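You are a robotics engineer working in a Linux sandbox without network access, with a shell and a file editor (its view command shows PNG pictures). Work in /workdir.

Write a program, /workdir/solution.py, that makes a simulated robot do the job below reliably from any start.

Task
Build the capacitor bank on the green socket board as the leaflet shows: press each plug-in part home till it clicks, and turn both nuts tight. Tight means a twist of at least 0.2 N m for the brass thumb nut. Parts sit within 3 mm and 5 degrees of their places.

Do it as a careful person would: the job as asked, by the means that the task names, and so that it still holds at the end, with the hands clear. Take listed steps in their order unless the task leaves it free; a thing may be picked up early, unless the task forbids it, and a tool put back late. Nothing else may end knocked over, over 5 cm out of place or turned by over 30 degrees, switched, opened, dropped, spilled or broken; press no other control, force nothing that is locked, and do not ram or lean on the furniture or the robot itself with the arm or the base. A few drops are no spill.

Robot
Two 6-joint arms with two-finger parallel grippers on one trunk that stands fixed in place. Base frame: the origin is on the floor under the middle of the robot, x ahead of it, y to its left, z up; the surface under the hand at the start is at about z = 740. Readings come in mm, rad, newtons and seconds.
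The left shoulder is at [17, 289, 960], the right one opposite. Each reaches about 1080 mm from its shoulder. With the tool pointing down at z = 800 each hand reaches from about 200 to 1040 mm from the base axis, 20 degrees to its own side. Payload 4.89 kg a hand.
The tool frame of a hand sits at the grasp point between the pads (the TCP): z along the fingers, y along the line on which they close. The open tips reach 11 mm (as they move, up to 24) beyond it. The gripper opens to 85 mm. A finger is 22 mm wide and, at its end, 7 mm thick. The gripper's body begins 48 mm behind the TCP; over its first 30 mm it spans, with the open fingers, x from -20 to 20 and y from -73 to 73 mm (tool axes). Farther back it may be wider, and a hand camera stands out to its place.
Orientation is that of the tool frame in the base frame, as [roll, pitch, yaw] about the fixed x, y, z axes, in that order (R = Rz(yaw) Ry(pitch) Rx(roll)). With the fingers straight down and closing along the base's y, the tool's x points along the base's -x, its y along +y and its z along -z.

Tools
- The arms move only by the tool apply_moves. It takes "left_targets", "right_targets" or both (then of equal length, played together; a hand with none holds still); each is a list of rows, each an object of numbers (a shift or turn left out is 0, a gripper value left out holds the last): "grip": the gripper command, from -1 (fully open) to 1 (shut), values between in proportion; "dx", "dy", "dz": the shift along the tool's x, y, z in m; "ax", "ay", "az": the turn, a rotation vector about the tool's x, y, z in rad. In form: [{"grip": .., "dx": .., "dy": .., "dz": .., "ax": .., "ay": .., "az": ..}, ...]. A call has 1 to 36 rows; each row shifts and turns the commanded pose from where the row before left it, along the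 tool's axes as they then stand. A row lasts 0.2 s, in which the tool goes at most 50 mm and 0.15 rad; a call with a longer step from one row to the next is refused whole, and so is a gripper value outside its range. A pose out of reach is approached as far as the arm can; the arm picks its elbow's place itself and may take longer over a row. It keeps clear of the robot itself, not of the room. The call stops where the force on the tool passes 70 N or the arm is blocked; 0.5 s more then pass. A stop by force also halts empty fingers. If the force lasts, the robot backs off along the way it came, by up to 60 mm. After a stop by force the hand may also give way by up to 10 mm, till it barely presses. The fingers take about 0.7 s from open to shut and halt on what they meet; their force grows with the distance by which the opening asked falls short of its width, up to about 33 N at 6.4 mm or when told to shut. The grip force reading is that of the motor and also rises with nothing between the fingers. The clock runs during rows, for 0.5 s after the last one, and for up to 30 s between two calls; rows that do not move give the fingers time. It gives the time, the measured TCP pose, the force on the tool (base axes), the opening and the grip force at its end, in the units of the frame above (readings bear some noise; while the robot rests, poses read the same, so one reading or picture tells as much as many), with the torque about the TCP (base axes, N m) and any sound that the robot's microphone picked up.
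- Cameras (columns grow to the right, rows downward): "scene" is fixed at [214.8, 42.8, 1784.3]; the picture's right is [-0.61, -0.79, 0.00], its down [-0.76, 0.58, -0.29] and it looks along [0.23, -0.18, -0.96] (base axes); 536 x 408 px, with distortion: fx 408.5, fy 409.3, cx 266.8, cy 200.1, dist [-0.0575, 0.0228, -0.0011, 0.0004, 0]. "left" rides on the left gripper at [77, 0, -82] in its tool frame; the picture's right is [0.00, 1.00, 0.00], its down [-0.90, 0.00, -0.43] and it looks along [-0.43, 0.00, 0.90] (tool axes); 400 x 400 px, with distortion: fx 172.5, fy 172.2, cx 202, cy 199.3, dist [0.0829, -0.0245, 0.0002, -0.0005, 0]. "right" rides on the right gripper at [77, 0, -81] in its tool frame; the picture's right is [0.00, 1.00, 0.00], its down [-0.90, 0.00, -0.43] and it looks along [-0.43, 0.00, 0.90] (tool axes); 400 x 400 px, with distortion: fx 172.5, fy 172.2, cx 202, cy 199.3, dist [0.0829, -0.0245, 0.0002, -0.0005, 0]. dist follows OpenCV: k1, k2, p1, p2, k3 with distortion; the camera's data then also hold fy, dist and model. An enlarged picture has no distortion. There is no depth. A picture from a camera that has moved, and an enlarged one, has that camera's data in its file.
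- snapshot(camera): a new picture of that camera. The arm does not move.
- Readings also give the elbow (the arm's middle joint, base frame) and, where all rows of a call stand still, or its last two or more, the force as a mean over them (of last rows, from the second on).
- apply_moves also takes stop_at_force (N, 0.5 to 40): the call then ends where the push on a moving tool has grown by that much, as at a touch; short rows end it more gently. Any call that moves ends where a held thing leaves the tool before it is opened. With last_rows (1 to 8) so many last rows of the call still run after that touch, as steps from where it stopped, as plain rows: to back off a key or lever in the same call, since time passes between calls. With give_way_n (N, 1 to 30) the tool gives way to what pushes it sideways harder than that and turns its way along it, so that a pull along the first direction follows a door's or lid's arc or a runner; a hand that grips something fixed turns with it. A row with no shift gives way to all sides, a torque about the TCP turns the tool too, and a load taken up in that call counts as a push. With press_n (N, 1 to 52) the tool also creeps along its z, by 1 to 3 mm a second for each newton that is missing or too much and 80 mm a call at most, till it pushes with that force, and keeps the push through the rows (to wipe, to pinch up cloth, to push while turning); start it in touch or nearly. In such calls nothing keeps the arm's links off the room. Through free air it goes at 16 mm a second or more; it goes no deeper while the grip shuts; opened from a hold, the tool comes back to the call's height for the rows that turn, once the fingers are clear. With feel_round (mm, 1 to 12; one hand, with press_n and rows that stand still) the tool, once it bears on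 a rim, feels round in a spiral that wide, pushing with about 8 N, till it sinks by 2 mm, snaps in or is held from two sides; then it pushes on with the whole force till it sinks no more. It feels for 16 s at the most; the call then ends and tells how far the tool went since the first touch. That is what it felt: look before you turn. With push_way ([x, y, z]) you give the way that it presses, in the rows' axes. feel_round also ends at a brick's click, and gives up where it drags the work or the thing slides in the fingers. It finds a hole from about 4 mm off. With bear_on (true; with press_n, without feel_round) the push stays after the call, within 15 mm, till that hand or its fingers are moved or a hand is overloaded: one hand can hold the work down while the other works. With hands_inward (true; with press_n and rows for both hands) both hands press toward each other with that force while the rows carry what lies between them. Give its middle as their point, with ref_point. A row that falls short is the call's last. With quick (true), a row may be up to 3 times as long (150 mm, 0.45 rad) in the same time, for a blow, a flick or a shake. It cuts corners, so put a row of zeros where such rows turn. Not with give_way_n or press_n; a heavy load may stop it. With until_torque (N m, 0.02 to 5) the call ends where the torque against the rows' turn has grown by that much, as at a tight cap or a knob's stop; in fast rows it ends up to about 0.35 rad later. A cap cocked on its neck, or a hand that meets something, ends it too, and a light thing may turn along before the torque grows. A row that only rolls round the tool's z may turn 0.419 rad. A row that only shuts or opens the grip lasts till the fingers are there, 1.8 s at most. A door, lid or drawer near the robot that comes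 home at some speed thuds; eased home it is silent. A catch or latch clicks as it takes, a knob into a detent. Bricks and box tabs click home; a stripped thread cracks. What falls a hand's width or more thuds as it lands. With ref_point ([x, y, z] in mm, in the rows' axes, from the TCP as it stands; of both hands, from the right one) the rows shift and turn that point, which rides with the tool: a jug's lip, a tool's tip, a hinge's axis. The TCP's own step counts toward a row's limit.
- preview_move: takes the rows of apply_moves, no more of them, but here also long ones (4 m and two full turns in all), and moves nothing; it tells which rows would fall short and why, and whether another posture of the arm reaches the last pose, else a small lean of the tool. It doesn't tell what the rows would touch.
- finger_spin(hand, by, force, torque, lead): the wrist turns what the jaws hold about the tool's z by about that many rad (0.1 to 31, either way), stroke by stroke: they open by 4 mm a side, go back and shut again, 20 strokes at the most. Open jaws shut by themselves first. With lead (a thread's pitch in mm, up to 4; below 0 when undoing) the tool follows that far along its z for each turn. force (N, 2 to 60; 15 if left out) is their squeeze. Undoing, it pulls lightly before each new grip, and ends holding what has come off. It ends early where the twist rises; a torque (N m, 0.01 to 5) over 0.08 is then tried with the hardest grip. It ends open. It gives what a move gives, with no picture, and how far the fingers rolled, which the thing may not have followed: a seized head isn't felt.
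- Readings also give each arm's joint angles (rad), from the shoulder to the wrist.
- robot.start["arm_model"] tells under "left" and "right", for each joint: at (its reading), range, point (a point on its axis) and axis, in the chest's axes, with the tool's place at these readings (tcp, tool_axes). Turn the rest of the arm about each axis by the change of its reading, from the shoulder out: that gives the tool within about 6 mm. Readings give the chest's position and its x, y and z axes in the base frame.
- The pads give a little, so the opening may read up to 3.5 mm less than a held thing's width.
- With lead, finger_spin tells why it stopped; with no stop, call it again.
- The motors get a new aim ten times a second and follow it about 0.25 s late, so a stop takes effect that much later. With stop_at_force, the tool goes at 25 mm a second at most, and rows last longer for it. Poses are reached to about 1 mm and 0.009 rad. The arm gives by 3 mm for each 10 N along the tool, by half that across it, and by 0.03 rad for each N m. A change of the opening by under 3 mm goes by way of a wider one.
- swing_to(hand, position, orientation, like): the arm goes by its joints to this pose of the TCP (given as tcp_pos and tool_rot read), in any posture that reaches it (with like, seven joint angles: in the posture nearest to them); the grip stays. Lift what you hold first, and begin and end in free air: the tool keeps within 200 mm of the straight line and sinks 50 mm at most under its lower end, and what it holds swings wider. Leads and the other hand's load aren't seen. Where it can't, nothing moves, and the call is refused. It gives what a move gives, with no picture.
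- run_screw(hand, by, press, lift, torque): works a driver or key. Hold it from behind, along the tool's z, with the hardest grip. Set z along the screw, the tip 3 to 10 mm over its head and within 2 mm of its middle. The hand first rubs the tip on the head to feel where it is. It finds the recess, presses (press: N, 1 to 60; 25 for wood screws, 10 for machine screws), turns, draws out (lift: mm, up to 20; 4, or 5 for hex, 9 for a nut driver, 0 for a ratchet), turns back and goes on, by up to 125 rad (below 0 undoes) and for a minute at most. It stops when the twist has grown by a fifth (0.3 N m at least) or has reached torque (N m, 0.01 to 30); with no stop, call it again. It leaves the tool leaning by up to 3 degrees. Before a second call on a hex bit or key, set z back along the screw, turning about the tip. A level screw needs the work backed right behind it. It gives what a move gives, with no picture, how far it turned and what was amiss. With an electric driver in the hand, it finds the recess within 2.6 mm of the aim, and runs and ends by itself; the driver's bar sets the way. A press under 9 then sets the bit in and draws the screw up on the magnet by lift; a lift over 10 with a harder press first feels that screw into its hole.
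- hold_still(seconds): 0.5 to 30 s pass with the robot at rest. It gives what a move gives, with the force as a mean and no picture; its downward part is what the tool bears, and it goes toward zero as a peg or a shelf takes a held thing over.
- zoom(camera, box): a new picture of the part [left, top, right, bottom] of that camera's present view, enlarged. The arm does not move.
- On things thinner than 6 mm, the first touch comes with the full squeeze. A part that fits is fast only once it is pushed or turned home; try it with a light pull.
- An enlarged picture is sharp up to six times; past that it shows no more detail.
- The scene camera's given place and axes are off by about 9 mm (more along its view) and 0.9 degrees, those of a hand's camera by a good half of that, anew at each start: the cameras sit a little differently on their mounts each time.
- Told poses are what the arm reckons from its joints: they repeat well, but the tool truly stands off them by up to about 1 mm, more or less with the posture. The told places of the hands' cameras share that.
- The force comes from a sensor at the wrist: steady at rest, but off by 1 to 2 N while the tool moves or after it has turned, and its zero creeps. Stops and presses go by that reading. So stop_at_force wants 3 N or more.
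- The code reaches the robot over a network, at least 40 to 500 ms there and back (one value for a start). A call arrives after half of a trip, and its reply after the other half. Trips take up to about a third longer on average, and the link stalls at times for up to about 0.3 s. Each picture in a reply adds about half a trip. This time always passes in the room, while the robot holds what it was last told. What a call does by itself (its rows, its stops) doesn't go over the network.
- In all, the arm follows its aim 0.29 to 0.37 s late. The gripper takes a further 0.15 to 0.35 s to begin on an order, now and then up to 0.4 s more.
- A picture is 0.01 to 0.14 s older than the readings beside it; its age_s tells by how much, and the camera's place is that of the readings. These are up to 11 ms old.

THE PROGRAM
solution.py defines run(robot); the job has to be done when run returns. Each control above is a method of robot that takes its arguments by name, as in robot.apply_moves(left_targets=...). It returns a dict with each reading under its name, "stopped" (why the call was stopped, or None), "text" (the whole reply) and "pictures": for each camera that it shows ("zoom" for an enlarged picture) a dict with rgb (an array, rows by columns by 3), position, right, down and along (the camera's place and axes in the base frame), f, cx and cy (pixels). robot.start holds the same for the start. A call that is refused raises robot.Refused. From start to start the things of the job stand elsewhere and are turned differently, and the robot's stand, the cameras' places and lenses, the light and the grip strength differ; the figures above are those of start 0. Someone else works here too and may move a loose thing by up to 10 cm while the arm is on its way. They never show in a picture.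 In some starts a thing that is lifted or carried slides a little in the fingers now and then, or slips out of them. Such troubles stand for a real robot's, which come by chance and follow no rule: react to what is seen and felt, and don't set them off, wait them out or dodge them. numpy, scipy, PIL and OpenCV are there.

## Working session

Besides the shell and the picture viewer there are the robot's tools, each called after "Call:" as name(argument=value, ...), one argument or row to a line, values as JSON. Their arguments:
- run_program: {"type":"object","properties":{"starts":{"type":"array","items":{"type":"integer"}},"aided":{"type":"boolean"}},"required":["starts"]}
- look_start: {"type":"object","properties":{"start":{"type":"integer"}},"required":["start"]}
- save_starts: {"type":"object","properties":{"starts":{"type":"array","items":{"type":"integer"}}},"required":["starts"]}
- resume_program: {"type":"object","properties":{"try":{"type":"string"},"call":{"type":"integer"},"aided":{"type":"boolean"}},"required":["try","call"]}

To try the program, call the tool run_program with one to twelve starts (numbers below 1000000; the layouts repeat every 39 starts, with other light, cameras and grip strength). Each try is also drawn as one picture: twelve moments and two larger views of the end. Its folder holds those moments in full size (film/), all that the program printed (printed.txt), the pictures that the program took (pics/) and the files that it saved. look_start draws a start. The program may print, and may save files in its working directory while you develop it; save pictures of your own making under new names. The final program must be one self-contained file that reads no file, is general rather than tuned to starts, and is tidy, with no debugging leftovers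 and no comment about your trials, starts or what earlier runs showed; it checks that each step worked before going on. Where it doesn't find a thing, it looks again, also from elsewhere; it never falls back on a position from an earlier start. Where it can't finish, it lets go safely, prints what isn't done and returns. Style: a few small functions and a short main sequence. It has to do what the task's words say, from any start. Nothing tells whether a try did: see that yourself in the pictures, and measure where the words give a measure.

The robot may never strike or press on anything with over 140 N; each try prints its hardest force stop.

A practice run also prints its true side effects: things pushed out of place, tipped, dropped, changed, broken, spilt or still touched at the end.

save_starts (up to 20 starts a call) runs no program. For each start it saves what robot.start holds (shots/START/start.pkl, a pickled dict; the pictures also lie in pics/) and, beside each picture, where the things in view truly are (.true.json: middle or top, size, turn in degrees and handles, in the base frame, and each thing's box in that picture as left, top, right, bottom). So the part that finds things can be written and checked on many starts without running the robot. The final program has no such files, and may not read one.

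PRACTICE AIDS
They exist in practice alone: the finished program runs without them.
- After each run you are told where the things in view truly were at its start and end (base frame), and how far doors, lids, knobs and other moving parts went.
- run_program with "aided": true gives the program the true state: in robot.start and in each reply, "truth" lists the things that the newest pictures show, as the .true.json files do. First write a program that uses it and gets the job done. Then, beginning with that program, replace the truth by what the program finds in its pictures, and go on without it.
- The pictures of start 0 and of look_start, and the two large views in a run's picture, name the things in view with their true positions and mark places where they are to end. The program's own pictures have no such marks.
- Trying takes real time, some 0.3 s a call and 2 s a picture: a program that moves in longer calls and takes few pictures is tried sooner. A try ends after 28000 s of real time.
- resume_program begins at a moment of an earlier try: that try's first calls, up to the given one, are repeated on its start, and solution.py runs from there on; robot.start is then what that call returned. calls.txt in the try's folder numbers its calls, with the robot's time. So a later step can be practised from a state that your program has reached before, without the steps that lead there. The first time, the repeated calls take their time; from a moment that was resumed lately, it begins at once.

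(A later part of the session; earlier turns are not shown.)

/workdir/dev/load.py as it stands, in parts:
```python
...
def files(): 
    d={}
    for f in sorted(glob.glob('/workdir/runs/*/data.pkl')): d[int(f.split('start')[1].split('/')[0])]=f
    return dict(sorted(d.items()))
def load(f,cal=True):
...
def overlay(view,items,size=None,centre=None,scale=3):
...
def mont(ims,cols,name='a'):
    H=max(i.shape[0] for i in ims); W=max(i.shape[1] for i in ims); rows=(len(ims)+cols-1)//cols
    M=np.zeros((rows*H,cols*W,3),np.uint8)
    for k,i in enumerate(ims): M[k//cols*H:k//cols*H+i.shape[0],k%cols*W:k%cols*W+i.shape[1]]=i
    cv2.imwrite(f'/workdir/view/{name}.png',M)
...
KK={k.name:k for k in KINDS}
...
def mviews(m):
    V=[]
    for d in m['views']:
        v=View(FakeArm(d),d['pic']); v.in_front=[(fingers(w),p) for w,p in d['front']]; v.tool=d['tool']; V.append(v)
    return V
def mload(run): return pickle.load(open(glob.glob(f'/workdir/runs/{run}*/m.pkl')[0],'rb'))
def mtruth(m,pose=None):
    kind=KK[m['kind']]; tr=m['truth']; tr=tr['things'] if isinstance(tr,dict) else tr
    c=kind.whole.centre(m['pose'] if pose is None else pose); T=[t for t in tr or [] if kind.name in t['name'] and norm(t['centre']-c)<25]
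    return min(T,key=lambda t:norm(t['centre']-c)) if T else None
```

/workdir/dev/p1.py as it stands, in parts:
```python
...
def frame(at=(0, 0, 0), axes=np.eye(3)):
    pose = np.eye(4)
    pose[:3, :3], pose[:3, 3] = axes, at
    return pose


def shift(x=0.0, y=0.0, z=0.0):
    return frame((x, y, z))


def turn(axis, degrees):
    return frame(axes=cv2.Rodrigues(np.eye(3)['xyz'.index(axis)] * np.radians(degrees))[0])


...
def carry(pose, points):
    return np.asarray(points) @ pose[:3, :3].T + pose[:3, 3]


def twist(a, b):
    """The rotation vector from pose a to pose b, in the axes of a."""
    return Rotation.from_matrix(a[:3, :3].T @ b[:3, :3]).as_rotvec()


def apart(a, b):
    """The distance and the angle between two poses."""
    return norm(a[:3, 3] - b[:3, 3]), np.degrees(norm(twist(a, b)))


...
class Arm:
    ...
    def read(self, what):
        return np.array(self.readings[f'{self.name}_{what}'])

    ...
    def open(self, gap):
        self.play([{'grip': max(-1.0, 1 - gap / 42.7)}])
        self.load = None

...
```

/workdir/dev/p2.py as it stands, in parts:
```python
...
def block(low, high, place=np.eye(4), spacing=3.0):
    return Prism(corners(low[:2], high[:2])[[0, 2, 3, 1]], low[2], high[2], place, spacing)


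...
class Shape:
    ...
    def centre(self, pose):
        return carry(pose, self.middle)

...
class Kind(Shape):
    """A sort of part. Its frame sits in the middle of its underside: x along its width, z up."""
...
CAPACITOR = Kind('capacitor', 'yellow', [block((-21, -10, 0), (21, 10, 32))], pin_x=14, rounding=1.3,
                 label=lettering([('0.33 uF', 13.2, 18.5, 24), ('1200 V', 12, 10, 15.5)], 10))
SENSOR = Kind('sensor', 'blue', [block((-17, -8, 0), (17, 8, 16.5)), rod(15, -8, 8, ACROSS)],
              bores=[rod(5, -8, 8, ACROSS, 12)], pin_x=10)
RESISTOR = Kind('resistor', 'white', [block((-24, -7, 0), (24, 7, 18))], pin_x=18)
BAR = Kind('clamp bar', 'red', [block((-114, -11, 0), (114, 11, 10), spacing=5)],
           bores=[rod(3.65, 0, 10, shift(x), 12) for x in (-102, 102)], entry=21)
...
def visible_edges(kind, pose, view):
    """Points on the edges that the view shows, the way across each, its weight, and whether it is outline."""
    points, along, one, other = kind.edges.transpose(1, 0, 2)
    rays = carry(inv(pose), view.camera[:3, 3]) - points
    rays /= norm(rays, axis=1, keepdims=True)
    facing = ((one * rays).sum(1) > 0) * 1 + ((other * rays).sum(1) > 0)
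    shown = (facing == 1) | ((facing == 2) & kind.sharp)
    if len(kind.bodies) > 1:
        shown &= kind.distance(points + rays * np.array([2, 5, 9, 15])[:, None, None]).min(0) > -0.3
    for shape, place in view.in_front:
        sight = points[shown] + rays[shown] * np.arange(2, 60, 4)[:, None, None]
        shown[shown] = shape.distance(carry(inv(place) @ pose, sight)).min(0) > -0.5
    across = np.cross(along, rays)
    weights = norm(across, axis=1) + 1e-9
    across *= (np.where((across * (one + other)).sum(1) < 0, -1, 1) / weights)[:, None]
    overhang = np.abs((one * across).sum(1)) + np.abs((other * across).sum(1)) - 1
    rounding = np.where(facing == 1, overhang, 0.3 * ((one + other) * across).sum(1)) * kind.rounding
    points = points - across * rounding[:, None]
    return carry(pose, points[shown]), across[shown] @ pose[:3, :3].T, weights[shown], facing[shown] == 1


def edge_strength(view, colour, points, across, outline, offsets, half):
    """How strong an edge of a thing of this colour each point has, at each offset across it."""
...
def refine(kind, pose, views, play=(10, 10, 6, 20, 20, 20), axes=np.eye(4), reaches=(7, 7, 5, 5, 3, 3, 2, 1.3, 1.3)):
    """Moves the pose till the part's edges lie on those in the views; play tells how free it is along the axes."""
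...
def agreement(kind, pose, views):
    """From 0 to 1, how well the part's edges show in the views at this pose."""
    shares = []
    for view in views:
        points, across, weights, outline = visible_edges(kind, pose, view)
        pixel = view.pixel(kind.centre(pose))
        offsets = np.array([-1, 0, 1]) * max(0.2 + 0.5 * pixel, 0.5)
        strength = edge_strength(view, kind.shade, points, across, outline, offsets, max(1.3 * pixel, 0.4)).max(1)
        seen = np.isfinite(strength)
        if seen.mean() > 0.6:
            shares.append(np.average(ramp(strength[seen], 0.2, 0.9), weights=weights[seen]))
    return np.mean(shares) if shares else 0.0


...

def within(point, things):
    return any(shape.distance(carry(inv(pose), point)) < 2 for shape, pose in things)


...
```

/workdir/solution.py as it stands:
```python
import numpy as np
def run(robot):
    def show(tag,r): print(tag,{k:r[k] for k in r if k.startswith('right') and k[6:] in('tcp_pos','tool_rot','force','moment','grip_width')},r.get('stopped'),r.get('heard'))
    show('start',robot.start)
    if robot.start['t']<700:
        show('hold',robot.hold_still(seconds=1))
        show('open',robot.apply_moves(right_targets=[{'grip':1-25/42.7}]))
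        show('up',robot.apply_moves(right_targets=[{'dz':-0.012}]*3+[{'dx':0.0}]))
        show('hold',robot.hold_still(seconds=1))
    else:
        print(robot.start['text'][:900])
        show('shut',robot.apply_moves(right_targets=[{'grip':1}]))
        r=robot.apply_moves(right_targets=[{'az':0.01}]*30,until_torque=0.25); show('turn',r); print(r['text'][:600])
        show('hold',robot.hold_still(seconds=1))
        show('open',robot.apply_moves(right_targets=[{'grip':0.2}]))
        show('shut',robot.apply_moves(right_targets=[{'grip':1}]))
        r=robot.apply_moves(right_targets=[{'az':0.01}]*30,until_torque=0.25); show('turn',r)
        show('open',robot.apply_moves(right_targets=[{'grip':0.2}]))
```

View /workdir/view/a.png

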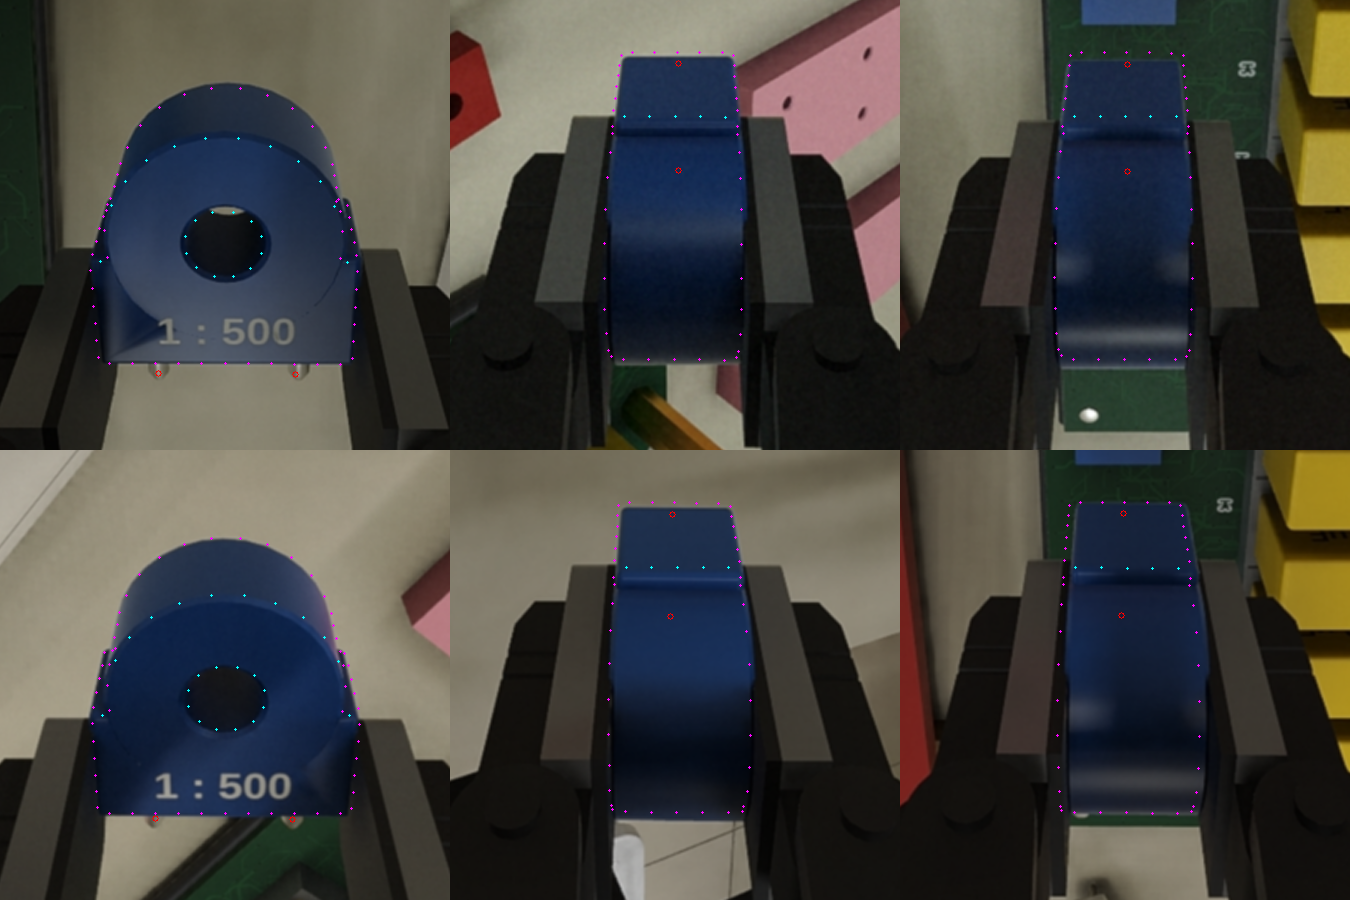

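```bash
cd /workdir; for d in runs/013_* runs/015_*; do echo $d $(stat -c %y $d/solution.py | cut -c12-19) $(stat -c %y $d/film.png | cut -c12-19) $(tail -1 $d/calls.txt) $(ls $d/pics | wc -l); done; ls -la --time-style=full-iso runs/015_start7/pics | sed -n '4,14p'; python - <<'E'
import pickle
s=pickle.load(open('/workdir/shots/7/start.pkl','rb'))
print(s['arm_model']['left']['range'])
E
cat > dev/t10.py <<'E'
exec(open('/workdir/dev/load.py').read())
M=[m for r in('014_start7','015_start1','015_start7') for m in mload(r) if m['kind']=='sensor' and m['tag'] in('measure','pick_up','inspect','let_go')]
for m in M: m['V']=mviews(m)
def mk(h,r,zc,rd): 
    A=shift(z=zc)@turn('x',90); return Kind('sensor','blue',[block((-17,-8,0),(17,8,h)),rod(r,-8,8,A)],bores=[rod(5,-8,8,A,12)],pin_x=10,rounding=rd)
for h,r,zc,rd in [(16.5,15,19,.8),(18,15,19,.8),(19,15,19,.8),(18,15,19,1.3),(19,15,19,1.3),(18,15.5,18.5,.8),(18,16,18,.8),(18,16,18,1.3),(17,15,19,1.5)]:
    k=mk(h,r,zc,rd); ag=[];E=[]
    for m in M:
        p=refine(k,m['pose'],m['V'],reaches=(2,2,1.3,1.3,1,1)); ag.append(agreement(k,p,m['V']))
        t=mtruth(m)
        if m['tag']=='measure' and len(m['V'])==1:
            tool=m['views'][0]['tool']; p=refine(k,m['expected'],m['V'],(8,.3,8,.5,20,.5),tool,(3,2,2,1.3,1,1,1))
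            E.append(np.r_[(tool[:3,:3].T@(k.whole.centre(p)-t['centre']))[[0,2]],np.degrees(np.arccos(np.clip(p[2,2],-1,1)))-t['tilt']])
    print(h,r,zc,rd,'ag %.3f'%np.mean(ag),np.round(E,1).tolist())
E
python dev/t10.py
```

```text
runs/013_start10 05:25:53 00:00:00 82 128.2 s zoom 90
runs/013_start12 05:26:20 00:00:00 82 99.3 s zoom 90
runs/013_start15 05:26:50 00:00:00 82 104.6 s zoom 90
runs/013_start17 05:26:50 00:00:00 82 96.8 s zoom 90
runs/013_start18 05:25:52 00:00:00 82 102.5 s zoom 90
runs/013_start23 05:26:50 00:00:00 82 96.3 s zoom 90
runs/013_start24 05:26:22 00:00:00 82 107.4 s zoom 90
runs/013_start29 05:26:18 00:00:00 82 103.2 s zoom 90
runs/013_start36 05:26:52 00:00:00 82 96.2 s zoom 90
runs/013_start5 05:26:20 00:00:00 82 93.7 s zoom 90
runs/013_start6 05:25:53 00:00:00 82 100.0 s zoom 90
runs/013_start7 05:25:52 00:00:00 82 141.1 s zoom 90
runs/015_start1 06:36:16 00:00:00 421 778.5 s apply_moves 302
runs/015_start7 06:36:16 00:00:00 420 1409.3 s apply_moves 234
-rw-r--r-- 1 agent agent    270 1970-01-01 00:00:00.000000000 +0000 000_left.json
-rw-r--r-- 1 agent agent 199593 1970-01-01 00:00:00.000000000 +0000 000_left.png
-rw-r--r-- 1 agent agent    272 1970-01-01 00:00:00.000000000 +0000 000_right.json
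-rw-r--r-- 1 agent agent 207260 1970-01-01 00:00:00.000000000 +0000 000_right.png
-rw-r--r-- 1 agent agent    275 1970-01-01 00:00:00.000000000 +0000 000_scene.json
-rw-r--r-- 1 agent agent 333460 1970-01-01 00:00:00.000000000 +0000 000_scene.png
-rw-r--r-- 1 agent agent    195 1970-01-01 00:00:00.000000000 +0000 004_zoom.json
-rw-r--r-- 1 agent agent 206866 1970-01-01 00:00:00.000000000 +0000 004_zoom.png
-rw-r--r-- 1 agent agent    194 1970-01-01 00:00:00.000000000 +0000 005_zoom.json
-rw-r--r-- 1 agent agent 177644 1970-01-01 00:00:00.000000000 +0000 005_zoom.png
-rw-r--r-- 1 agent agent    193 1970-01-01 00:00:00.000000000 +0000 008_zoom.json
[[-2.96706, 2.96706], [-1.65806, 1.95477], [0.0, 0.0], [0.03491, 2.86234], [-1.15192, 4.76475], [-2.96706, 2.96706], [-3.05433, 3.05433]]
16.5 15 19 0.8 ag 0.914 [[-0.5, -0.4, -0.5], [0.3, -1.7, 4.2], [0.7, -0.5, -0.6], [-1.4, 0.6, 4.9], [-0.4, -0.0, -0.9], [-0.8, 1.4, 4.6]]
18 15 19 0.8 ag 0.904 [[-0.6, -0.2, -0.4], [0.1, -1.1, 1.2], [0.6, -0.6, -0.6], [-1.0, 0.2, 2.1], [-0.4, 0.0, -1.1], [-0.5, 1.0, 1.3]]
19 15 19 0.8 ag 0.879 [[-0.6, -0.3, -0.5], [0.2, -1.0, -0.6], [0.5, -0.4, -0.4], [-0.8, -0.0, 0.3], [-0.4, -0.0, -1.1], [-0.3, 0.8, 0.7]]
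18 15 19 1.3 ag 0.906 [[-0.3, -0.7, 0.2], [0.1, -0.8, 2.0], [0.8, -1.1, -0.3], [-0.7, -0.0, 2.4], [-0.1, -0.6, -0.8], [-0.2, 0.8, 1.7]]
19 15 19 1.3 ag 0.884 [[-0.3, -0.8, -0.0], [0.4, -1.1, -0.2], [0.8, -0.9, -0.3], [-0.5, -0.2, 0.3], [-0.1, -0.6, -0.7], [0.0, 0.5, 0.4]]
18 15.5 18.5 0.8 ag 0.899 [[-0.8, 0.1, 1.7], [-0.0, -0.9, 1.3], [0.4, -0.3, -0.1], [-1.1, 0.4, 2.2], [-0.6, 0.3, 1.4], [-0.6, 1.2, 1.3]]
18 16 18 0.8 ag 0.886 [[-0.9, 0.2, 2.2], [-0.0, -0.9, 1.4], [0.2, -0.1, 1.6], [-1.3, 0.8, 2.3], [-0.6, 0.4, 1.6], [-0.6, 1.3, 1.5]]
18 16 18 1.3 ag 0.885 [[-0.5, -0.3, 2.6], [0.2, -1.0, 1.8], [0.5, -0.6, 1.8], [-0.9, 0.4, 2.9], [-0.3, -0.1, 2.4], [-0.3, 1.1, 1.8]]
17 15 19 1.5 ag 0.911 [[-0.1, -1.0, 0.3], [0.2, -1.0, 4.1], [1.1, -1.4, -0.4], [-0.9, 0.2, 4.6], [-0.0, -0.8, -0.1], [-0.4, 1.2, 4.3]]
```

```bash
cd /workdir; sed -i 's/block((-17, -8, 0), (17, 8, 16.5))/block((-17, -8, 0), (17, 8, 18.5))/; s/bores=\[rod(5, -8, 8, ACROSS, 12)\], pin_x=10)/bores=[rod(5, -8, 8, ACROSS, 12)], pin_x=10, rounding=1.0)/' dev/p2.py
cat > dev/t11.py <<'E'
exec(open('/workdir/dev/load.py').read())
PLATE=Kind('board','green',[block((-60,-120,-22),(60,120,-12),spacing=6)],rounding=0)
F=files(); ims=[]
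for n in (7,24):
    D=load(F[n]); print(n,collections.Counter(e['tag'] for e in D['log']))
    for v in D['V']('wide')[:1]+[D['V']('board')[i] for i in (0,4)]:
        ims.append(cv2.resize(overlay(v,[(PLATE,D['board'])],scale=2),None,fx=.65,fy=.65,interpolation=cv2.INTER_AREA))
mont(ims,3)
E
python dev/t11.py
```

```text
7 Counter({'part': 22, 'board': 10, 'survey': 8, 'wide': 2})
24 Counter({'part': 22, 'board': 10, 'survey': 8, 'wide': 2})
```

View /workdir/view/a.png

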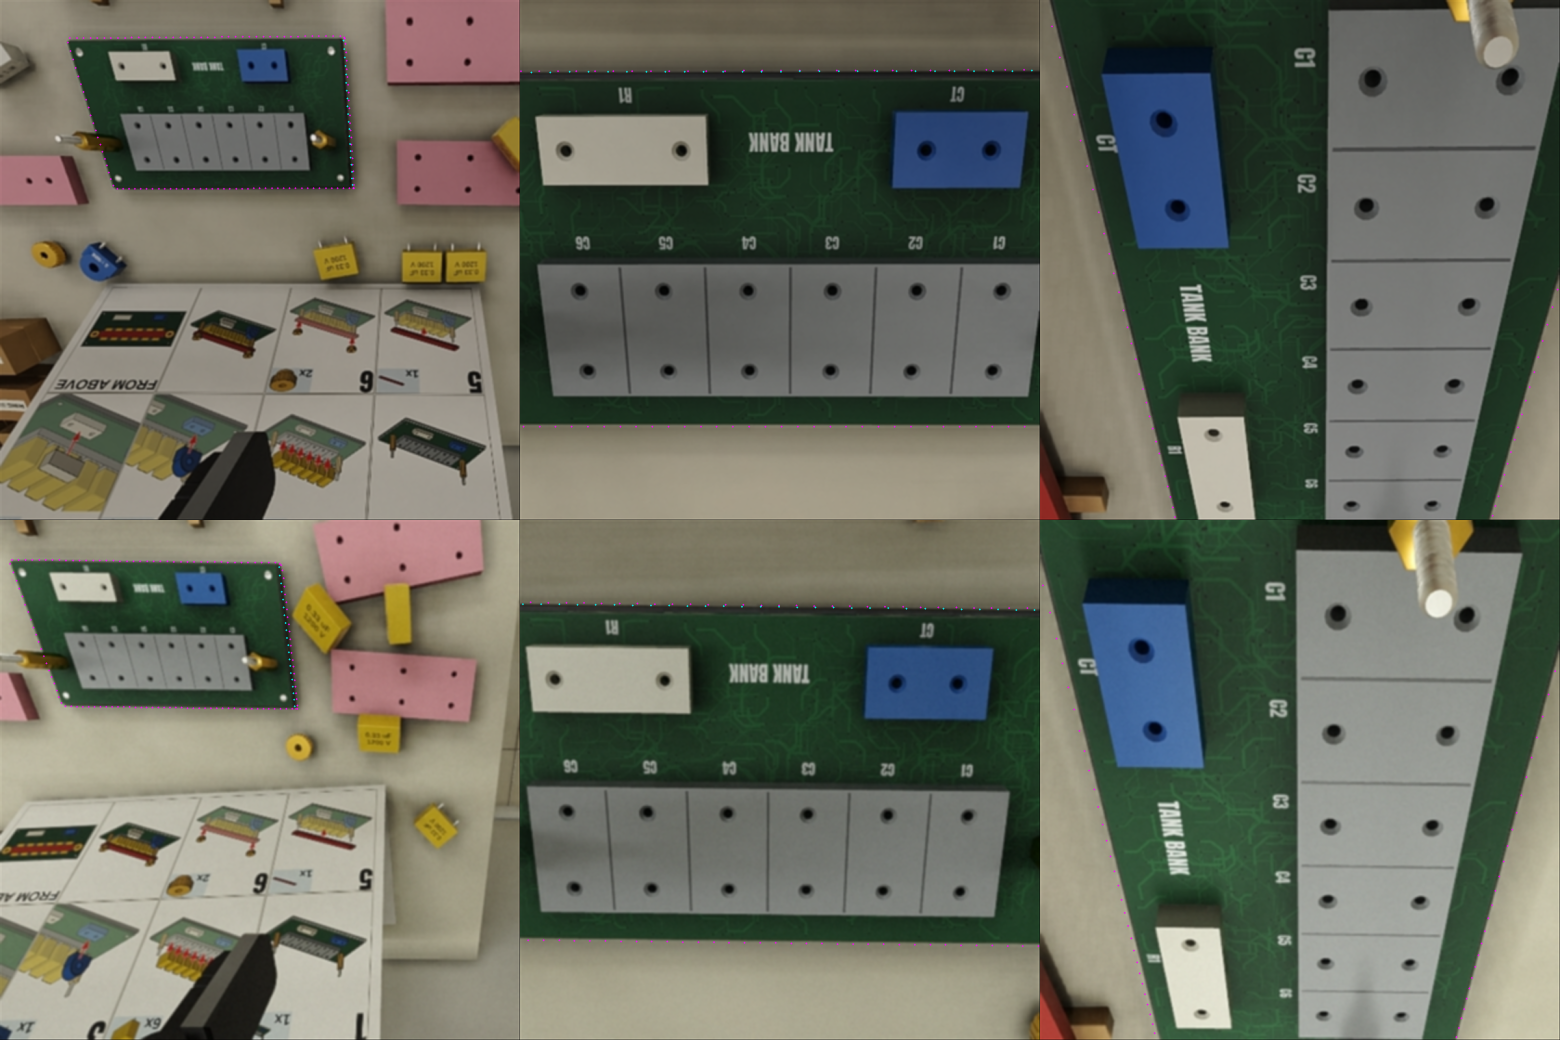

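```bash
cd /workdir; cat > dev/t12.py <<'E'
exec(open('/workdir/dev/load.py').read())
R=collections.defaultdict(list)
for r in sys.argv[1:]:
  for m in mload(r):
    if m['tag']!='measure' or len(m['views'])!=1: continue
    kind=KK[m['kind']]; views=mviews(m); t=mtruth(m); tool=m['views'][0]['tool']
    if t is None: continue
    expected=m['expected']
    if r.startswith('014'): continue
    pivot = frame(kind.centre(expected), tool[:3, :3]); tilt = 4 if kind is BAR else 20
    seeds = [pivot @ shift(x, 0, z) @ turn('y', angle) @ inv(pivot) @ expected for x, z, angle in itertools.product((0, -7, 7), (0, 7), (0, -tilt, tilt))]
    fits = [refine(kind, seed, views, (8, 0.3, 8, 0.5, 20, 0.5), tool, (5, 4, 3, 3, 2, 2, 1.3, 1, 1, 1)) for seed in seeds]
    slid = max(fits, key=lambda fit: agreement(kind, fit, views) - sum(apart(fit, expected)) / 300)
    pose = refine(kind, expected, views, (0.5, 0.3, 0.5, 0.3, 0.4, 0.3), tool, (2, 1.3, 1, 1))
    e=lambda p:np.r_[(tool[:3,:3].T@(kind.whole.centre(p)-t['centre']))[[0,2]],np.degrees(np.arccos(np.clip(p[2,2],-1,1)))-t['tilt']].round(1)
    print(r,'%4.0f'%m['t'],m['kind'][:6],'held %.2f'%agreement(kind,pose,views),e(pose),'slid %.2f'%agreement(kind,slid,views),e(slid))
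E
python dev/t12.py 015_start1 015_start7
```

```text
015_start1   96 capaci held 0.97 [-0.6 -0.9  0.2] slid 0.98 [ 0.1 -1.5  0.2]
015_start1  130 capaci held 0.97 [ 0.5 -2.1  0.2] slid 1.00 [-0.8 -0.6  2.8]
015_start1  169 capaci held 0.99 [ 0.6 -0.4 -0.3] slid 0.99 [0.5 0.4 1.6]
015_start1  200 capaci held 0.95 [-0.  -1.1  0.4] slid 0.97 [-1.2  0.5  2.8]
015_start1  244 capaci held 0.93 [ 0.2 -0.9  0.2] slid 0.93 [-0.8 -0.4  0.2]
015_start1  273 capaci held 0.95 [-0.9 -1.1  0.3] slid 0.95 [-0.7 -0.9  3.3]
015_start1  333 capaci held 0.94 [ 1.2 -0.4 -0.1] slid 0.96 [-0.1  0.4 -0.1]
015_start1  370 capaci held 0.96 [ 0.8 -1.9  0.3] slid 0.99 [ 0.2 -1.1  3.1]
015_start1  410 capaci held 0.99 [ 0.7 -0.9  0.2] slid 0.99 [ 0.6 -0.6  1.7]
015_start1  441 capaci held 0.90 [-0.1 -1.7  0.1] slid 0.92 [-0.6 -0.2  2.7]
015_start1  485 capaci held 0.99 [ 0.8 -1.7 -0.2] slid 1.00 [ 0.1  0.1 -2.5]
015_start1  515 capaci held 0.96 [-0.3 -0.8  0.1] slid 0.98 [-1.1  0.8  2.5]
015_start1  557 sensor held 0.78 [-0.2 -1.   0. ] slid 0.89 [-0.8  1.3  1.4]
015_start1  589 sensor held 0.96 [-0.2 -0.7  0.3] slid 0.97 [-0.9  0.2  1. ]
015_start7  107 capaci held 0.97 [ 1.  -0.6 -0.8] slid 0.96 [ 0.9 -0.6 -0.2]
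015_start7  110 capaci held 1.00 [-0.2 -0.7 -0.8] slid 1.00 [-0.2 -0.7 -0.8]
015_start7  156 capaci held 0.95 [ 1.1  0.2 -0. ] slid 0.98 [ 0.4 -0.1  1. ]
015_start7  191 capaci held 0.99 [-0.8 -0.8  0.2] slid 1.00 [-1.1 -0.1  2.6]
015_start7  241 capaci held 0.89 [-0.  -2.   0.1] slid 0.99 [ 0.4 -1.1  1.1]
015_start7  279 capaci held 0.99 [-0.9  0.1 -0.6] slid 1.00 [-0.3  0.6  3.2]
015_start7  326 capaci held 0.95 [ 0.2 -0.5 -0.5] slid 0.96 [-0.2 -0.4 -0.1]
015_start7  360 capaci held 0.96 [-1.  -0.9 -0.9] slid 0.99 [-2.   0.7  0.9]
015_start7  417 capaci held 0.96 [ 0.6 -1.1 -0.1] slid 0.98 [ 0.3  0.1 -0.1]
015_start7  461 capaci held 1.00 [-0.5  0.2 -0.4] slid 1.00 [-0.2  0.4 -0.2]
015_start7  498 capaci held 0.97 [-1.2 -0.6  0.2] slid 1.00 [-1.8  0.3  2.2]
015_start7  547 capaci held 0.95 [ 0.4  0.4 -0.4] slid 0.94 [0.1 0.4 1.3]
015_start7  582 capaci held 0.98 [-1.4 -0.3 -0.9] slid 1.00 [-2.   0.9  1.7]
015_start7  631 sensor held 0.84 [ 1.2 -1.8 -0.1] slid 0.94 [-2.2  2.   1.5]
015_start7  673 sensor held 0.90 [-0.4  1.2  0.2] slid 0.93 [-1.1  1.8  1.9]
015_start7  720 resist held 0.93 [-0.5 -1.3 -0.8] slid 0.94 [-8.9 -2.3  9.6]
015_start7  723 resist held 0.95 [ 0.1 -0.8 -0.6] slid 0.96 [ 0.2 -0.8 -0.5]
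015_start7  769 clamp  held 0.99 [-0.1 -1.2  0.5] slid 0.99 [-0.2 -0.8  0.4]
015_start7  772 clamp  held 0.98 [-0.6 -1.2 -0.7] slid 0.98 [-0.8 -1.  -0.8]
015_start7  820 thumb  held 1.00 [-0.2 -1.6  0.5] slid 1.00 [-1.2 -0.6  1.5]
015_start7  824 thumb  held 0.99 [ 0.6 -1.4 -0.9] slid 0.99 [-0.2 -0.5 -0.9]
015_start7 1122 thumb  held 1.00 [-0.3 -0.8  0.1] slid 1.00 [-0.7 -0.3  1.4]
015_start7 1125 thumb  held 1.00 [-0.2 -1.   0.1] slid 1.00 [-0.5 -0.6  1.9]
```

```bash
cd /workdir; python - <<'E'
def sub(f,a,b,n=1):
    s=open(f).read(); assert s.count(a)>=1,(f,a); open(f,'w').write(s.replace(a,b) if n==0 else s.replace(a,b,n))
sub('dev/p2.py','''    return carry(pose, points[shown]), across[shown] @ pose[:3, :3].T, weights[shown], facing[shown] == 1
''','''    groups, weights = np.abs(along[shown]).argmax(1), weights[shown]
    weights = weights * (weights.sum() / 3 + 5) / (np.bincount(groups, weights)[groups] + 5)   # short edges count too
    return carry(pose, points[shown]), across[shown] @ pose[:3, :3].T, weights, facing[shown] == 1
''')
s=open('dev/p2.py').read()
s=s.replace('''def within(point, things):''','''def fit_in_fingers(kind, expected, tool, views):
    """The pose of a held part: the expected one, unless the views show that it has slid between the pads."""
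    pivot = frame(kind.centre(expected), tool[:3, :3])
    tilt = 4 if kind is BAR else 20
    fits = [refine(kind, expected, views, (0.5, 0.3, 0.5, 0.3, 0.4, 0.3), tool, (2, 1.3, 1, 1))]
    for x, z, angle in itertools.product((0, -7, 7), (0, 7), (0, -tilt, tilt)):
        seed = pivot @ shift(x, 0, z) @ turn('y', angle) @ inv(pivot) @ expected
        fits.append(refine(kind, seed, views, (8, 0.3, 8, 0.5, 20, 0.5), tool, (5, 4, 3, 3, 2, 2, 1.3, 1, 1, 1)))
    return max(fits, key=lambda fit: agreement(kind, fit, views) + 0.07 * (fit is fits[0])
               - sum(apart(fit, expected)) / 300)


def within(point, things):''')
open('dev/p2.py','w').write(s)
E
cat > dev/t12.py <<'E'
exec(open('/workdir/dev/load.py').read())
R=collections.defaultdict(list)
for r in sys.argv[1:]:
  n=0
  for m in mload(r):
    if m['tag']!='measure' or len(m['views'])!=1: continue
    kind=KK[m['kind']]; views=mviews(m); t=mtruth(m); tool=m['views'][0]['tool']
    n+=1
    if t is None or (kind is CAPACITOR and n%5>1): continue
    expected=m['expected']; pivot = frame(kind.centre(expected), tool[:3, :3])
    e=lambda p:np.r_[(tool[:3,:3].T@(kind.whole.centre(p)-t['centre']))[[0,2]],np.degrees(twist(tool,p@inv(expected)@tool)[1])].round(0).astype(int)
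    out=[]
    for dx,dz,a in ((0,0,0),(4,0,0),(0,-4,0),(0,-9,0),(0,0,9),(-4,-4,-8)):
        if kind is BAR: a/=3
        ex=pivot@shift(dx,0,dz)@turn('y',a)@inv(pivot)@expected
        p=fit_in_fingers(kind,ex,tool,views); out.append('%.2f %s'%(agreement(kind,p,views),e(p)))
    print(r[4:],'%4.0f'%m['t'],m['kind'][:6],' | '.join(out))
E
time python dev/t12.py 015_start1 015_start7
```

```text
start1   96 capaci 0.97 [-1 -1  0] | 0.98 [-1  0  0] | 0.98 [ 0 -2  1] | 0.98 [ 0 -1  0] | 0.98 [-1  1  0] | 0.98 [ 0 -1  1]
start1  244 capaci 0.91 [ 0 -1  0] | 0.93 [-1 -1  0] | 0.93 [ 0 -1  0] | 0.93 [ 0 -1  0] | 0.93 [ 0 -1  1] | 0.94 [-2  1 -1]
start1  273 capaci 0.97 [-1 -1  0] | 0.97 [-1 -1  3] | 0.97 [-1 -1  3] | 0.97 [-1 -1  3] | 0.97 [-1  0  3] | 0.97 [-1  0  4]
start1  441 capaci 0.93 [ 0 -2  0] | 0.95 [-1  0  3] | 0.95 [-1  1  3] | 0.95 [-1  0  3] | 0.95 [0 0 4] | 0.95 [-1  0  3]
start1  485 capaci 0.99 [ 1 -2  0] | 0.99 [0 0 2] | 0.99 [0 0 2] | 0.99 [0 0 2] | 1.00 [0 0 3] | 0.99 [ 0 -1  2]
start1  557 sensor 0.89 [-1  2 -2] | 0.88 [0 0 0] | 0.89 [ 0  1 -1] | 0.88 [ 0  0 -3] | 0.90 [-1  1 -1] | 0.89 [-1  1 -6]
start1  589 sensor 0.96 [ 0 -1  0] | 0.97 [-1  0  3] | 0.96 [ 0 -1  1] | 0.96 [0 0 1] | 0.96 [-1  0  2] | 0.97 [-3  3 -1]
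start7  107 capaci 0.96 [ 1 -1  0] | 0.95 [ 1 -1  1] | 0.95 [ 1 -1  1] | 0.95 [ 1 -1  1] | 0.95 [0 1 2] | 0.96 [ 1 -1  0]
start7  241 capaci 0.98 [ 0 -1 -1] | 0.99 [ 0 -1 -1] | 0.98 [ 0 -1 -1] | 0.99 [ 0 -1 -1] | 0.99 [ 0 -1 -1] | 0.99 [ 0 -1 -1]
start7  279 capaci 0.99 [-1  0  0] | 1.00 [0 1 4] | 1.00 [0 0 4] | 1.00 [-1  0  3] | 1.00 [0 1 6] | 1.00 [-1  1  4]
start7  461 capaci 1.00 [-1  0  0] | 1.00 [0 0 0] | 1.00 [0 0 0] | 1.00 [0 0 0] | 1.00 [0 1 1] | 1.00 [0 0 0]
start7  498 capaci 0.96 [-1 -1  0] | 1.00 [-2  0  2] | 1.00 [-2  0  2] | 0.98 [-1  0  2] | 1.00 [-2  1  2] | 1.00 [-2  0  2]
start7  631 sensor 0.92 [-3  3 -2] | 0.90 [-2  2 -2] | 0.91 [-3  2 -4] | 0.90 [-2  2 -4] | 0.91 [-2  2 -1] | 0.90 [-2  2 -6]
start7  673 sensor 0.90 [0 1 0] | 0.92 [-1  1  1] | 0.92 [-1  1  1] | 0.90 [0 0 1] | 0.83 [0 1 9] | 0.91 [-1  2  0]
start7  720 resist 0.91 [ 0 -1  0] | 0.94 [-7 -4 12] | 0.93 [ -7 -10  -2] | 0.97 [ -4 -14   1] | 0.94 [-9 -3 11] | 0.97 [-8 -4  9]
start7  723 resist 0.96 [ 0 -1  0] | 0.96 [ 1 -1  1] | 0.96 [0 0 0] | 0.96 [ 1 -1  0] | 0.96 [ 0 -1  0] | 0.96 [ 0 -1  0]
start7  769 clamp  0.99 [ 0 -1  0] | 0.93 [ 4 -1  0] | 0.99 [ 0 -1  0] | 0.99 [-2 -3  1] | 0.99 [ 0 -1  0] | 0.99 [ 0 -1  0]
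start7  772 clamp  0.99 [-1 -1  0] | 0.99 [ 0  0 -1] | 0.99 [-1 -1  0] | 0.99 [-1 -2  1] | 0.99 [-1 -2  0] | 0.99 [-1 -2  1]
start7  820 thumb  1.00 [ 0 -2  0] | 1.00 [-1 -1  1] | 1.00 [ 1 -3  0] | 1.00 [ 2 -5  1] | 1.00 [-1 -1  2] | 1.00 [-2  0 -5]
start7  824 thumb  1.00 [ 1 -1  0] | 0.99 [ 0 -1  0] | 1.00 [ 2 -3  1] | 1.00 [ 3 -4  1] | 0.99 [ 0 -1  2] | 0.99 [-1  0 -5]
start7 1122 thumb  1.00 [ 0 -1  0] | 1.00 [ 0 -1 -1] | 1.00 [ 0 -1 -1] | 1.00 [ 2 -3  1] | 1.00 [ 0 -1  2] | 1.00 [-1  0 -5]
start7 1125 thumb  1.00 [ 0 -1  0] | 1.00 [ 0 -1 -1] | 1.00 [ 1 -2 -1] | 1.00 [ 2 -4  0] | 1.00 [ 0 -1  4] | 1.00 [-2  0 -7]
real	0m31.935s
user	0m31.897s
sys	0m0.088s
```

```bash
cd /workdir; cat > dev/t13.py <<'E'
exec(open('/workdir/dev/load.py').read())
ims=[]
for m in mload('015_start7'):
    if m['tag']=='measure' and round(m['t']) in(720,723,769,820):
        kind=KK[m['kind']]; views=mviews(m); tool=m['views'][0]['tool']; ex=m['expected']; pivot = frame(kind.centre(ex), tool[:3, :3])
        ims.append(overlay(views[0],[(kind,ex)],scale=1))
        p=fit_in_fingers(kind,pivot@shift(4,0,0)@inv(pivot)@ex,tool,views)
        ims.append(overlay(views[0],[(kind,p)],scale=1))
mont(ims,4)
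E
python dev/t13.py
```

```text
(no output)
```

View /workdir/view/a.png

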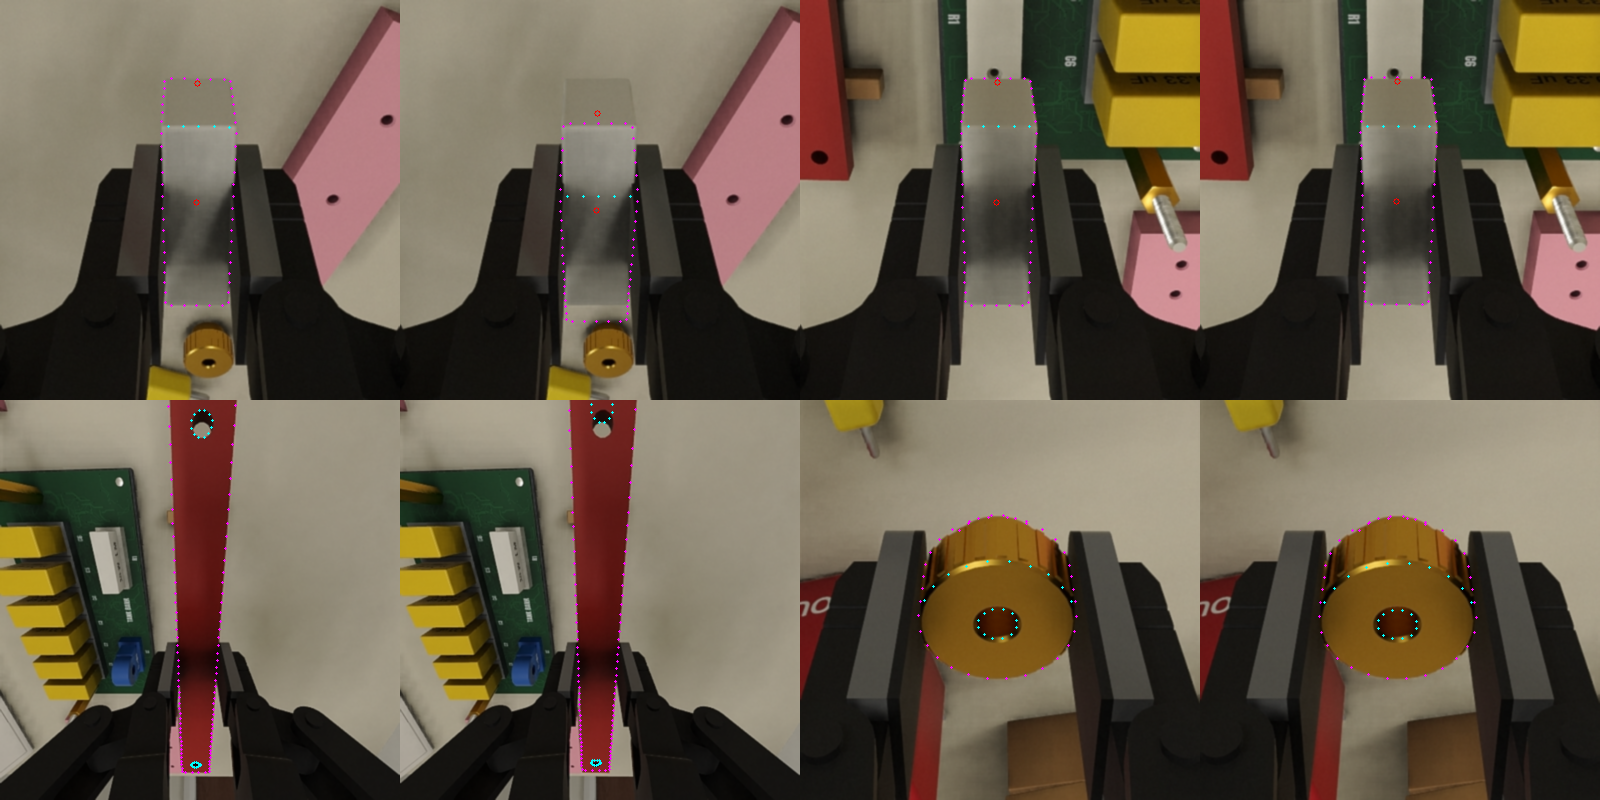

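```bash
cd /workdir; python - <<'E'
def sub(f,a,b,n=1):
    s=open(f).read(); assert s.count(a)>=1,(f,a); open(f,'w').write(s.replace(a,b) if n==0 else s.replace(a,b,n))
sub('dev/p2.py','''        offsets = np.array([-1, 0, 1]) * max(0.2 + 0.5 * pixel, 0.5)
        strength = edge_strength(view, kind.shade, points, across, outline, offsets, max(1.3 * pixel, 0.4)).max(1)
''','''        offsets = np.array([-1, 0, 1, -4, 4]) * max(0.2 + 0.5 * pixel, 0.5)
        strength = edge_strength(view, kind.shade, points, across, outline, offsets, max(1.3 * pixel, 0.4))
        strength = strength[:, :3].max(1) - 0.6 * strength[:, 3:].min(1)
''')
sub('dev/p2.py',"+ 0.07 * (fit is fits[0])","+ 0.04 * (fit is fits[0])")
E
time python dev/t12.py 015_start1 015_start7
```

```text
start1   96 capaci 0.96 [-1 -1  0] | 0.97 [-1  0  0] | 0.97 [ 0 -2  1] | 0.97 [ 0 -1  0] | 0.97 [-1  1  0] | 0.97 [ 0 -1  1]
start1  244 capaci 0.90 [ 0 -1  0] | 0.92 [-1 -1  0] | 0.93 [ 0 -1  0] | 0.93 [ 0 -1  0] | 0.92 [ 0 -1  1] | 0.93 [-2  1 -1]
start1  273 capaci 0.95 [-1 -1  0] | 0.97 [-1 -1  3] | 0.97 [-1 -1  3] | 0.97 [-1  0  4] | 0.97 [-1  0  3] | 0.97 [-1  0  4]
start1  441 capaci 0.91 [ 0 -2  0] | 0.95 [-1  1  3] | 0.95 [-1  1  3] | 0.94 [-1  0  3] | 0.95 [-2  1  4] | 0.95 [-1  0  3]
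start1  485 capaci 0.99 [ 1 -2  0] | 0.99 [0 0 2] | 0.99 [0 0 2] | 0.98 [ 1 -1  2] | 0.99 [0 0 3] | 0.98 [ 0 -1  2]
start1  557 sensor 0.89 [-1  2 -2] | 0.87 [0 0 0] | 0.89 [ 0  1 -1] | 0.87 [ 1 -2  1] | 0.89 [-1  1 -1] | 0.88 [-1  1 -6]
start1  589 sensor 0.96 [ 0 -1  0] | 0.97 [-1  0  3] | 0.96 [ 0 -1  1] | 0.96 [0 0 1] | 0.96 [-1  0  2] | 0.97 [-3  3 -1]
start7  107 capaci 0.95 [ 1 -1  0] | 0.94 [ 1 -1  1] | 0.94 [ 1 -1  1] | 0.94 [ 1 -1  0] | 0.94 [0 1 1] | 0.95 [ 1 -1  0]
start7  241 capaci 0.98 [ 0 -1 -1] | 0.98 [ 0 -1 -1] | 0.97 [ 1 -1 -1] | 0.98 [ 0 -1 -1] | 0.98 [ 0 -1 -1] | 0.98 [ 0 -1 -1]
start7  279 capaci 0.98 [-1  0  0] | 1.00 [0 1 4] | 1.00 [0 0 4] | 1.00 [-1  1  3] | 1.00 [0 1 6] | 1.00 [-1  1  4]
start7  461 capaci 1.00 [-1  0  0] | 1.00 [0 0 0] | 1.00 [0 0 0] | 1.00 [0 0 0] | 1.00 [0 1 1] | 1.00 [0 0 0]
start7  498 capaci 0.95 [-1 -1  0] | 0.99 [-2  0  2] | 0.99 [-2  0  2] | 0.97 [-1  0  2] | 0.99 [-2  1  2] | 0.99 [-2  0  2]
start7  631 sensor 0.91 [-3  3 -2] | 0.90 [-2  2 -2] | 0.91 [-3  2 -4] | 0.90 [-2  2 -4] | 0.91 [-2  2 -1] | 0.90 [-2  2 -6]
start7  673 sensor 0.90 [0 1 0] | 0.92 [-1  1  1] | 0.92 [-1  1  1] | 0.90 [0 0 1] | 0.91 [0 1 3] | 0.91 [-1  2  0]
start7  720 resist 0.90 [ 0 -1  0] | 0.92 [-7 -4 12] | 0.91 [ -7 -10  -2] | 0.96 [ -4 -14   1] | 0.93 [-9 -3 11] | 0.96 [-8 -4  9]
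start7  723 resist 0.95 [ 0 -1  0] | 0.96 [ 1 -1  1] | 0.95 [0 0 0] | 0.96 [ 1 -1  0] | 0.95 [ 0 -1  0] | 0.96 [ 0 -1  0]
start7  769 clamp  0.99 [ 0 -1  0] | 0.99 [0 0 0] | 0.99 [ 0 -1  0] | 0.99 [-2 -3  1] | 0.99 [ 0 -1  0] | 0.99 [ 0 -1  0]
start7  772 clamp  0.99 [-1 -1  0] | 0.99 [ 1  1 -1] | 0.99 [-1 -1  0] | 0.99 [-1 -2  1] | 0.99 [-1 -2  0] | 0.99 [-1 -2  1]
start7  820 thumb  1.00 [ 0 -2  0] | 1.00 [-1 -1  1] | 1.00 [ 1 -3  0] | 1.00 [ 2 -5  1] | 0.99 [ 0 -2  3] | 1.00 [-2  0 -5]
start7  824 thumb  1.00 [ 1 -1  0] | 0.99 [ 0 -1  0] | 0.99 [ 2 -3  1] | 1.00 [ 3 -4  1] | 0.99 [ 0 -1  2] | 0.99 [-1  0 -5]
start7 1122 thumb  1.00 [ 0 -1  0] | 1.00 [ 0 -1 -1] | 1.00 [ 0 -1 -1] | 1.00 [ 2 -3  1] | 1.00 [ 0 -1  2] | 1.00 [-1  0 -5]
start7 1125 thumb  1.00 [ 0 -1  0] | 1.00 [ 0 -1 -1] | 1.00 [ 1 -2 -1] | 1.00 [ 2 -4  0] | 1.00 [ 0 -1  4] | 1.00 [-2  0 -7]
real	0m30.380s
user	0m30.468s
sys	0m0.071s
```

```bash
cd /workdir; ls runs/015_start7/film; python - <<'E'
exec(open('/workdir/dev/load.py').read())
ims=[]
for m in mload('015_start7'):
    tr=m['truth']; tr=tr['things'] if isinstance(tr,dict) else tr
    r=[t for t in tr or [] if 'rest' in t['name']]
    if m['t']>740 and r:
        print(m['t'],m['tag'],r[0])
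        for v in mviews(m): ims.append(overlay(v,[],scale=1))
mont(ims[:12],4)
E
```

```text
00_0s.png
01_35s.png
02_86s.png
03_145s.png
04_203s.png
05_289s.png
06_399s.png
07_554s.png
08_723s.png
09_967s.png
10_1205s.png
11_1409s.png
748.8 inspect {'name': 'bar rest', 'centre': [591.0, 71.0, 745.0], 'size': [160.0, 50.0, 10.0], 'yaw': -91.0, 'tilt': 0, 'foot_top_z': [740.0, 750.0]}
758.8 pick_up {'name': 'bar rest', 'centre': [591.0, 71.0, 745.0], 'size': [160.0, 50.0, 10.0], 'yaw': -91.0, 'tilt': 0, 'foot_top_z': [740.0, 750.0]}
768.7 measure {'name': 'bar rest', 'centre': [591.0, 71.0, 745.0], 'size': [160.0, 50.0, 10.0], 'yaw': -91.0, 'tilt': 0, 'foot_top_z': [740.0, 750.0]}
771.5 measure {'name': 'bar rest', 'centre': [591.0, 71.0, 745.0], 'size': [160.0, 50.0, 10.0], 'yaw': -91.0, 'tilt': 0, 'foot_top_z': [740.0, 750.0]}
787.7 let_go {'name': 'bar rest', 'centre': [591.0, 71.0, 745.0], 'size': [160.0, 50.0, 10.0], 'yaw': -91.0, 'tilt': 0, 'foot_top_z': [740.0, 750.0]}
823.8 measure {'name': 'bar rest', 'centre': [591.0, 71.0, 745.0], 'size': [160.0, 50.0, 10.0], 'yaw': -91.0, 'tilt': 0, 'foot_top_z': [740.0, 750.0]}
1094.9 let_go {'name': 'bar rest', 'centre': [591.0, 71.0, 745.0], 'size': [160.0, 50.0, 10.0], 'yaw': -91.0, 'tilt': 0, 'foot_top_z': [740.0, 750.0]}
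1125.2 measure {'name': 'bar rest', 'centre': [591.0, 71.0, 745.0], 'size': [160.0, 50.0, 10.0], 'yaw': -91.0, 'tilt': 0, 'foot_top_z': [740.0, 750.0]}
1405.0 let_go {'name': 'bar rest', 'centre': [591.0, 71.0, 745.0], 'size': [160.0, 50.0, 10.0], 'yaw': -91.0, 'tilt': 0, 'foot_top_z': [740.0, 750.0]}
```

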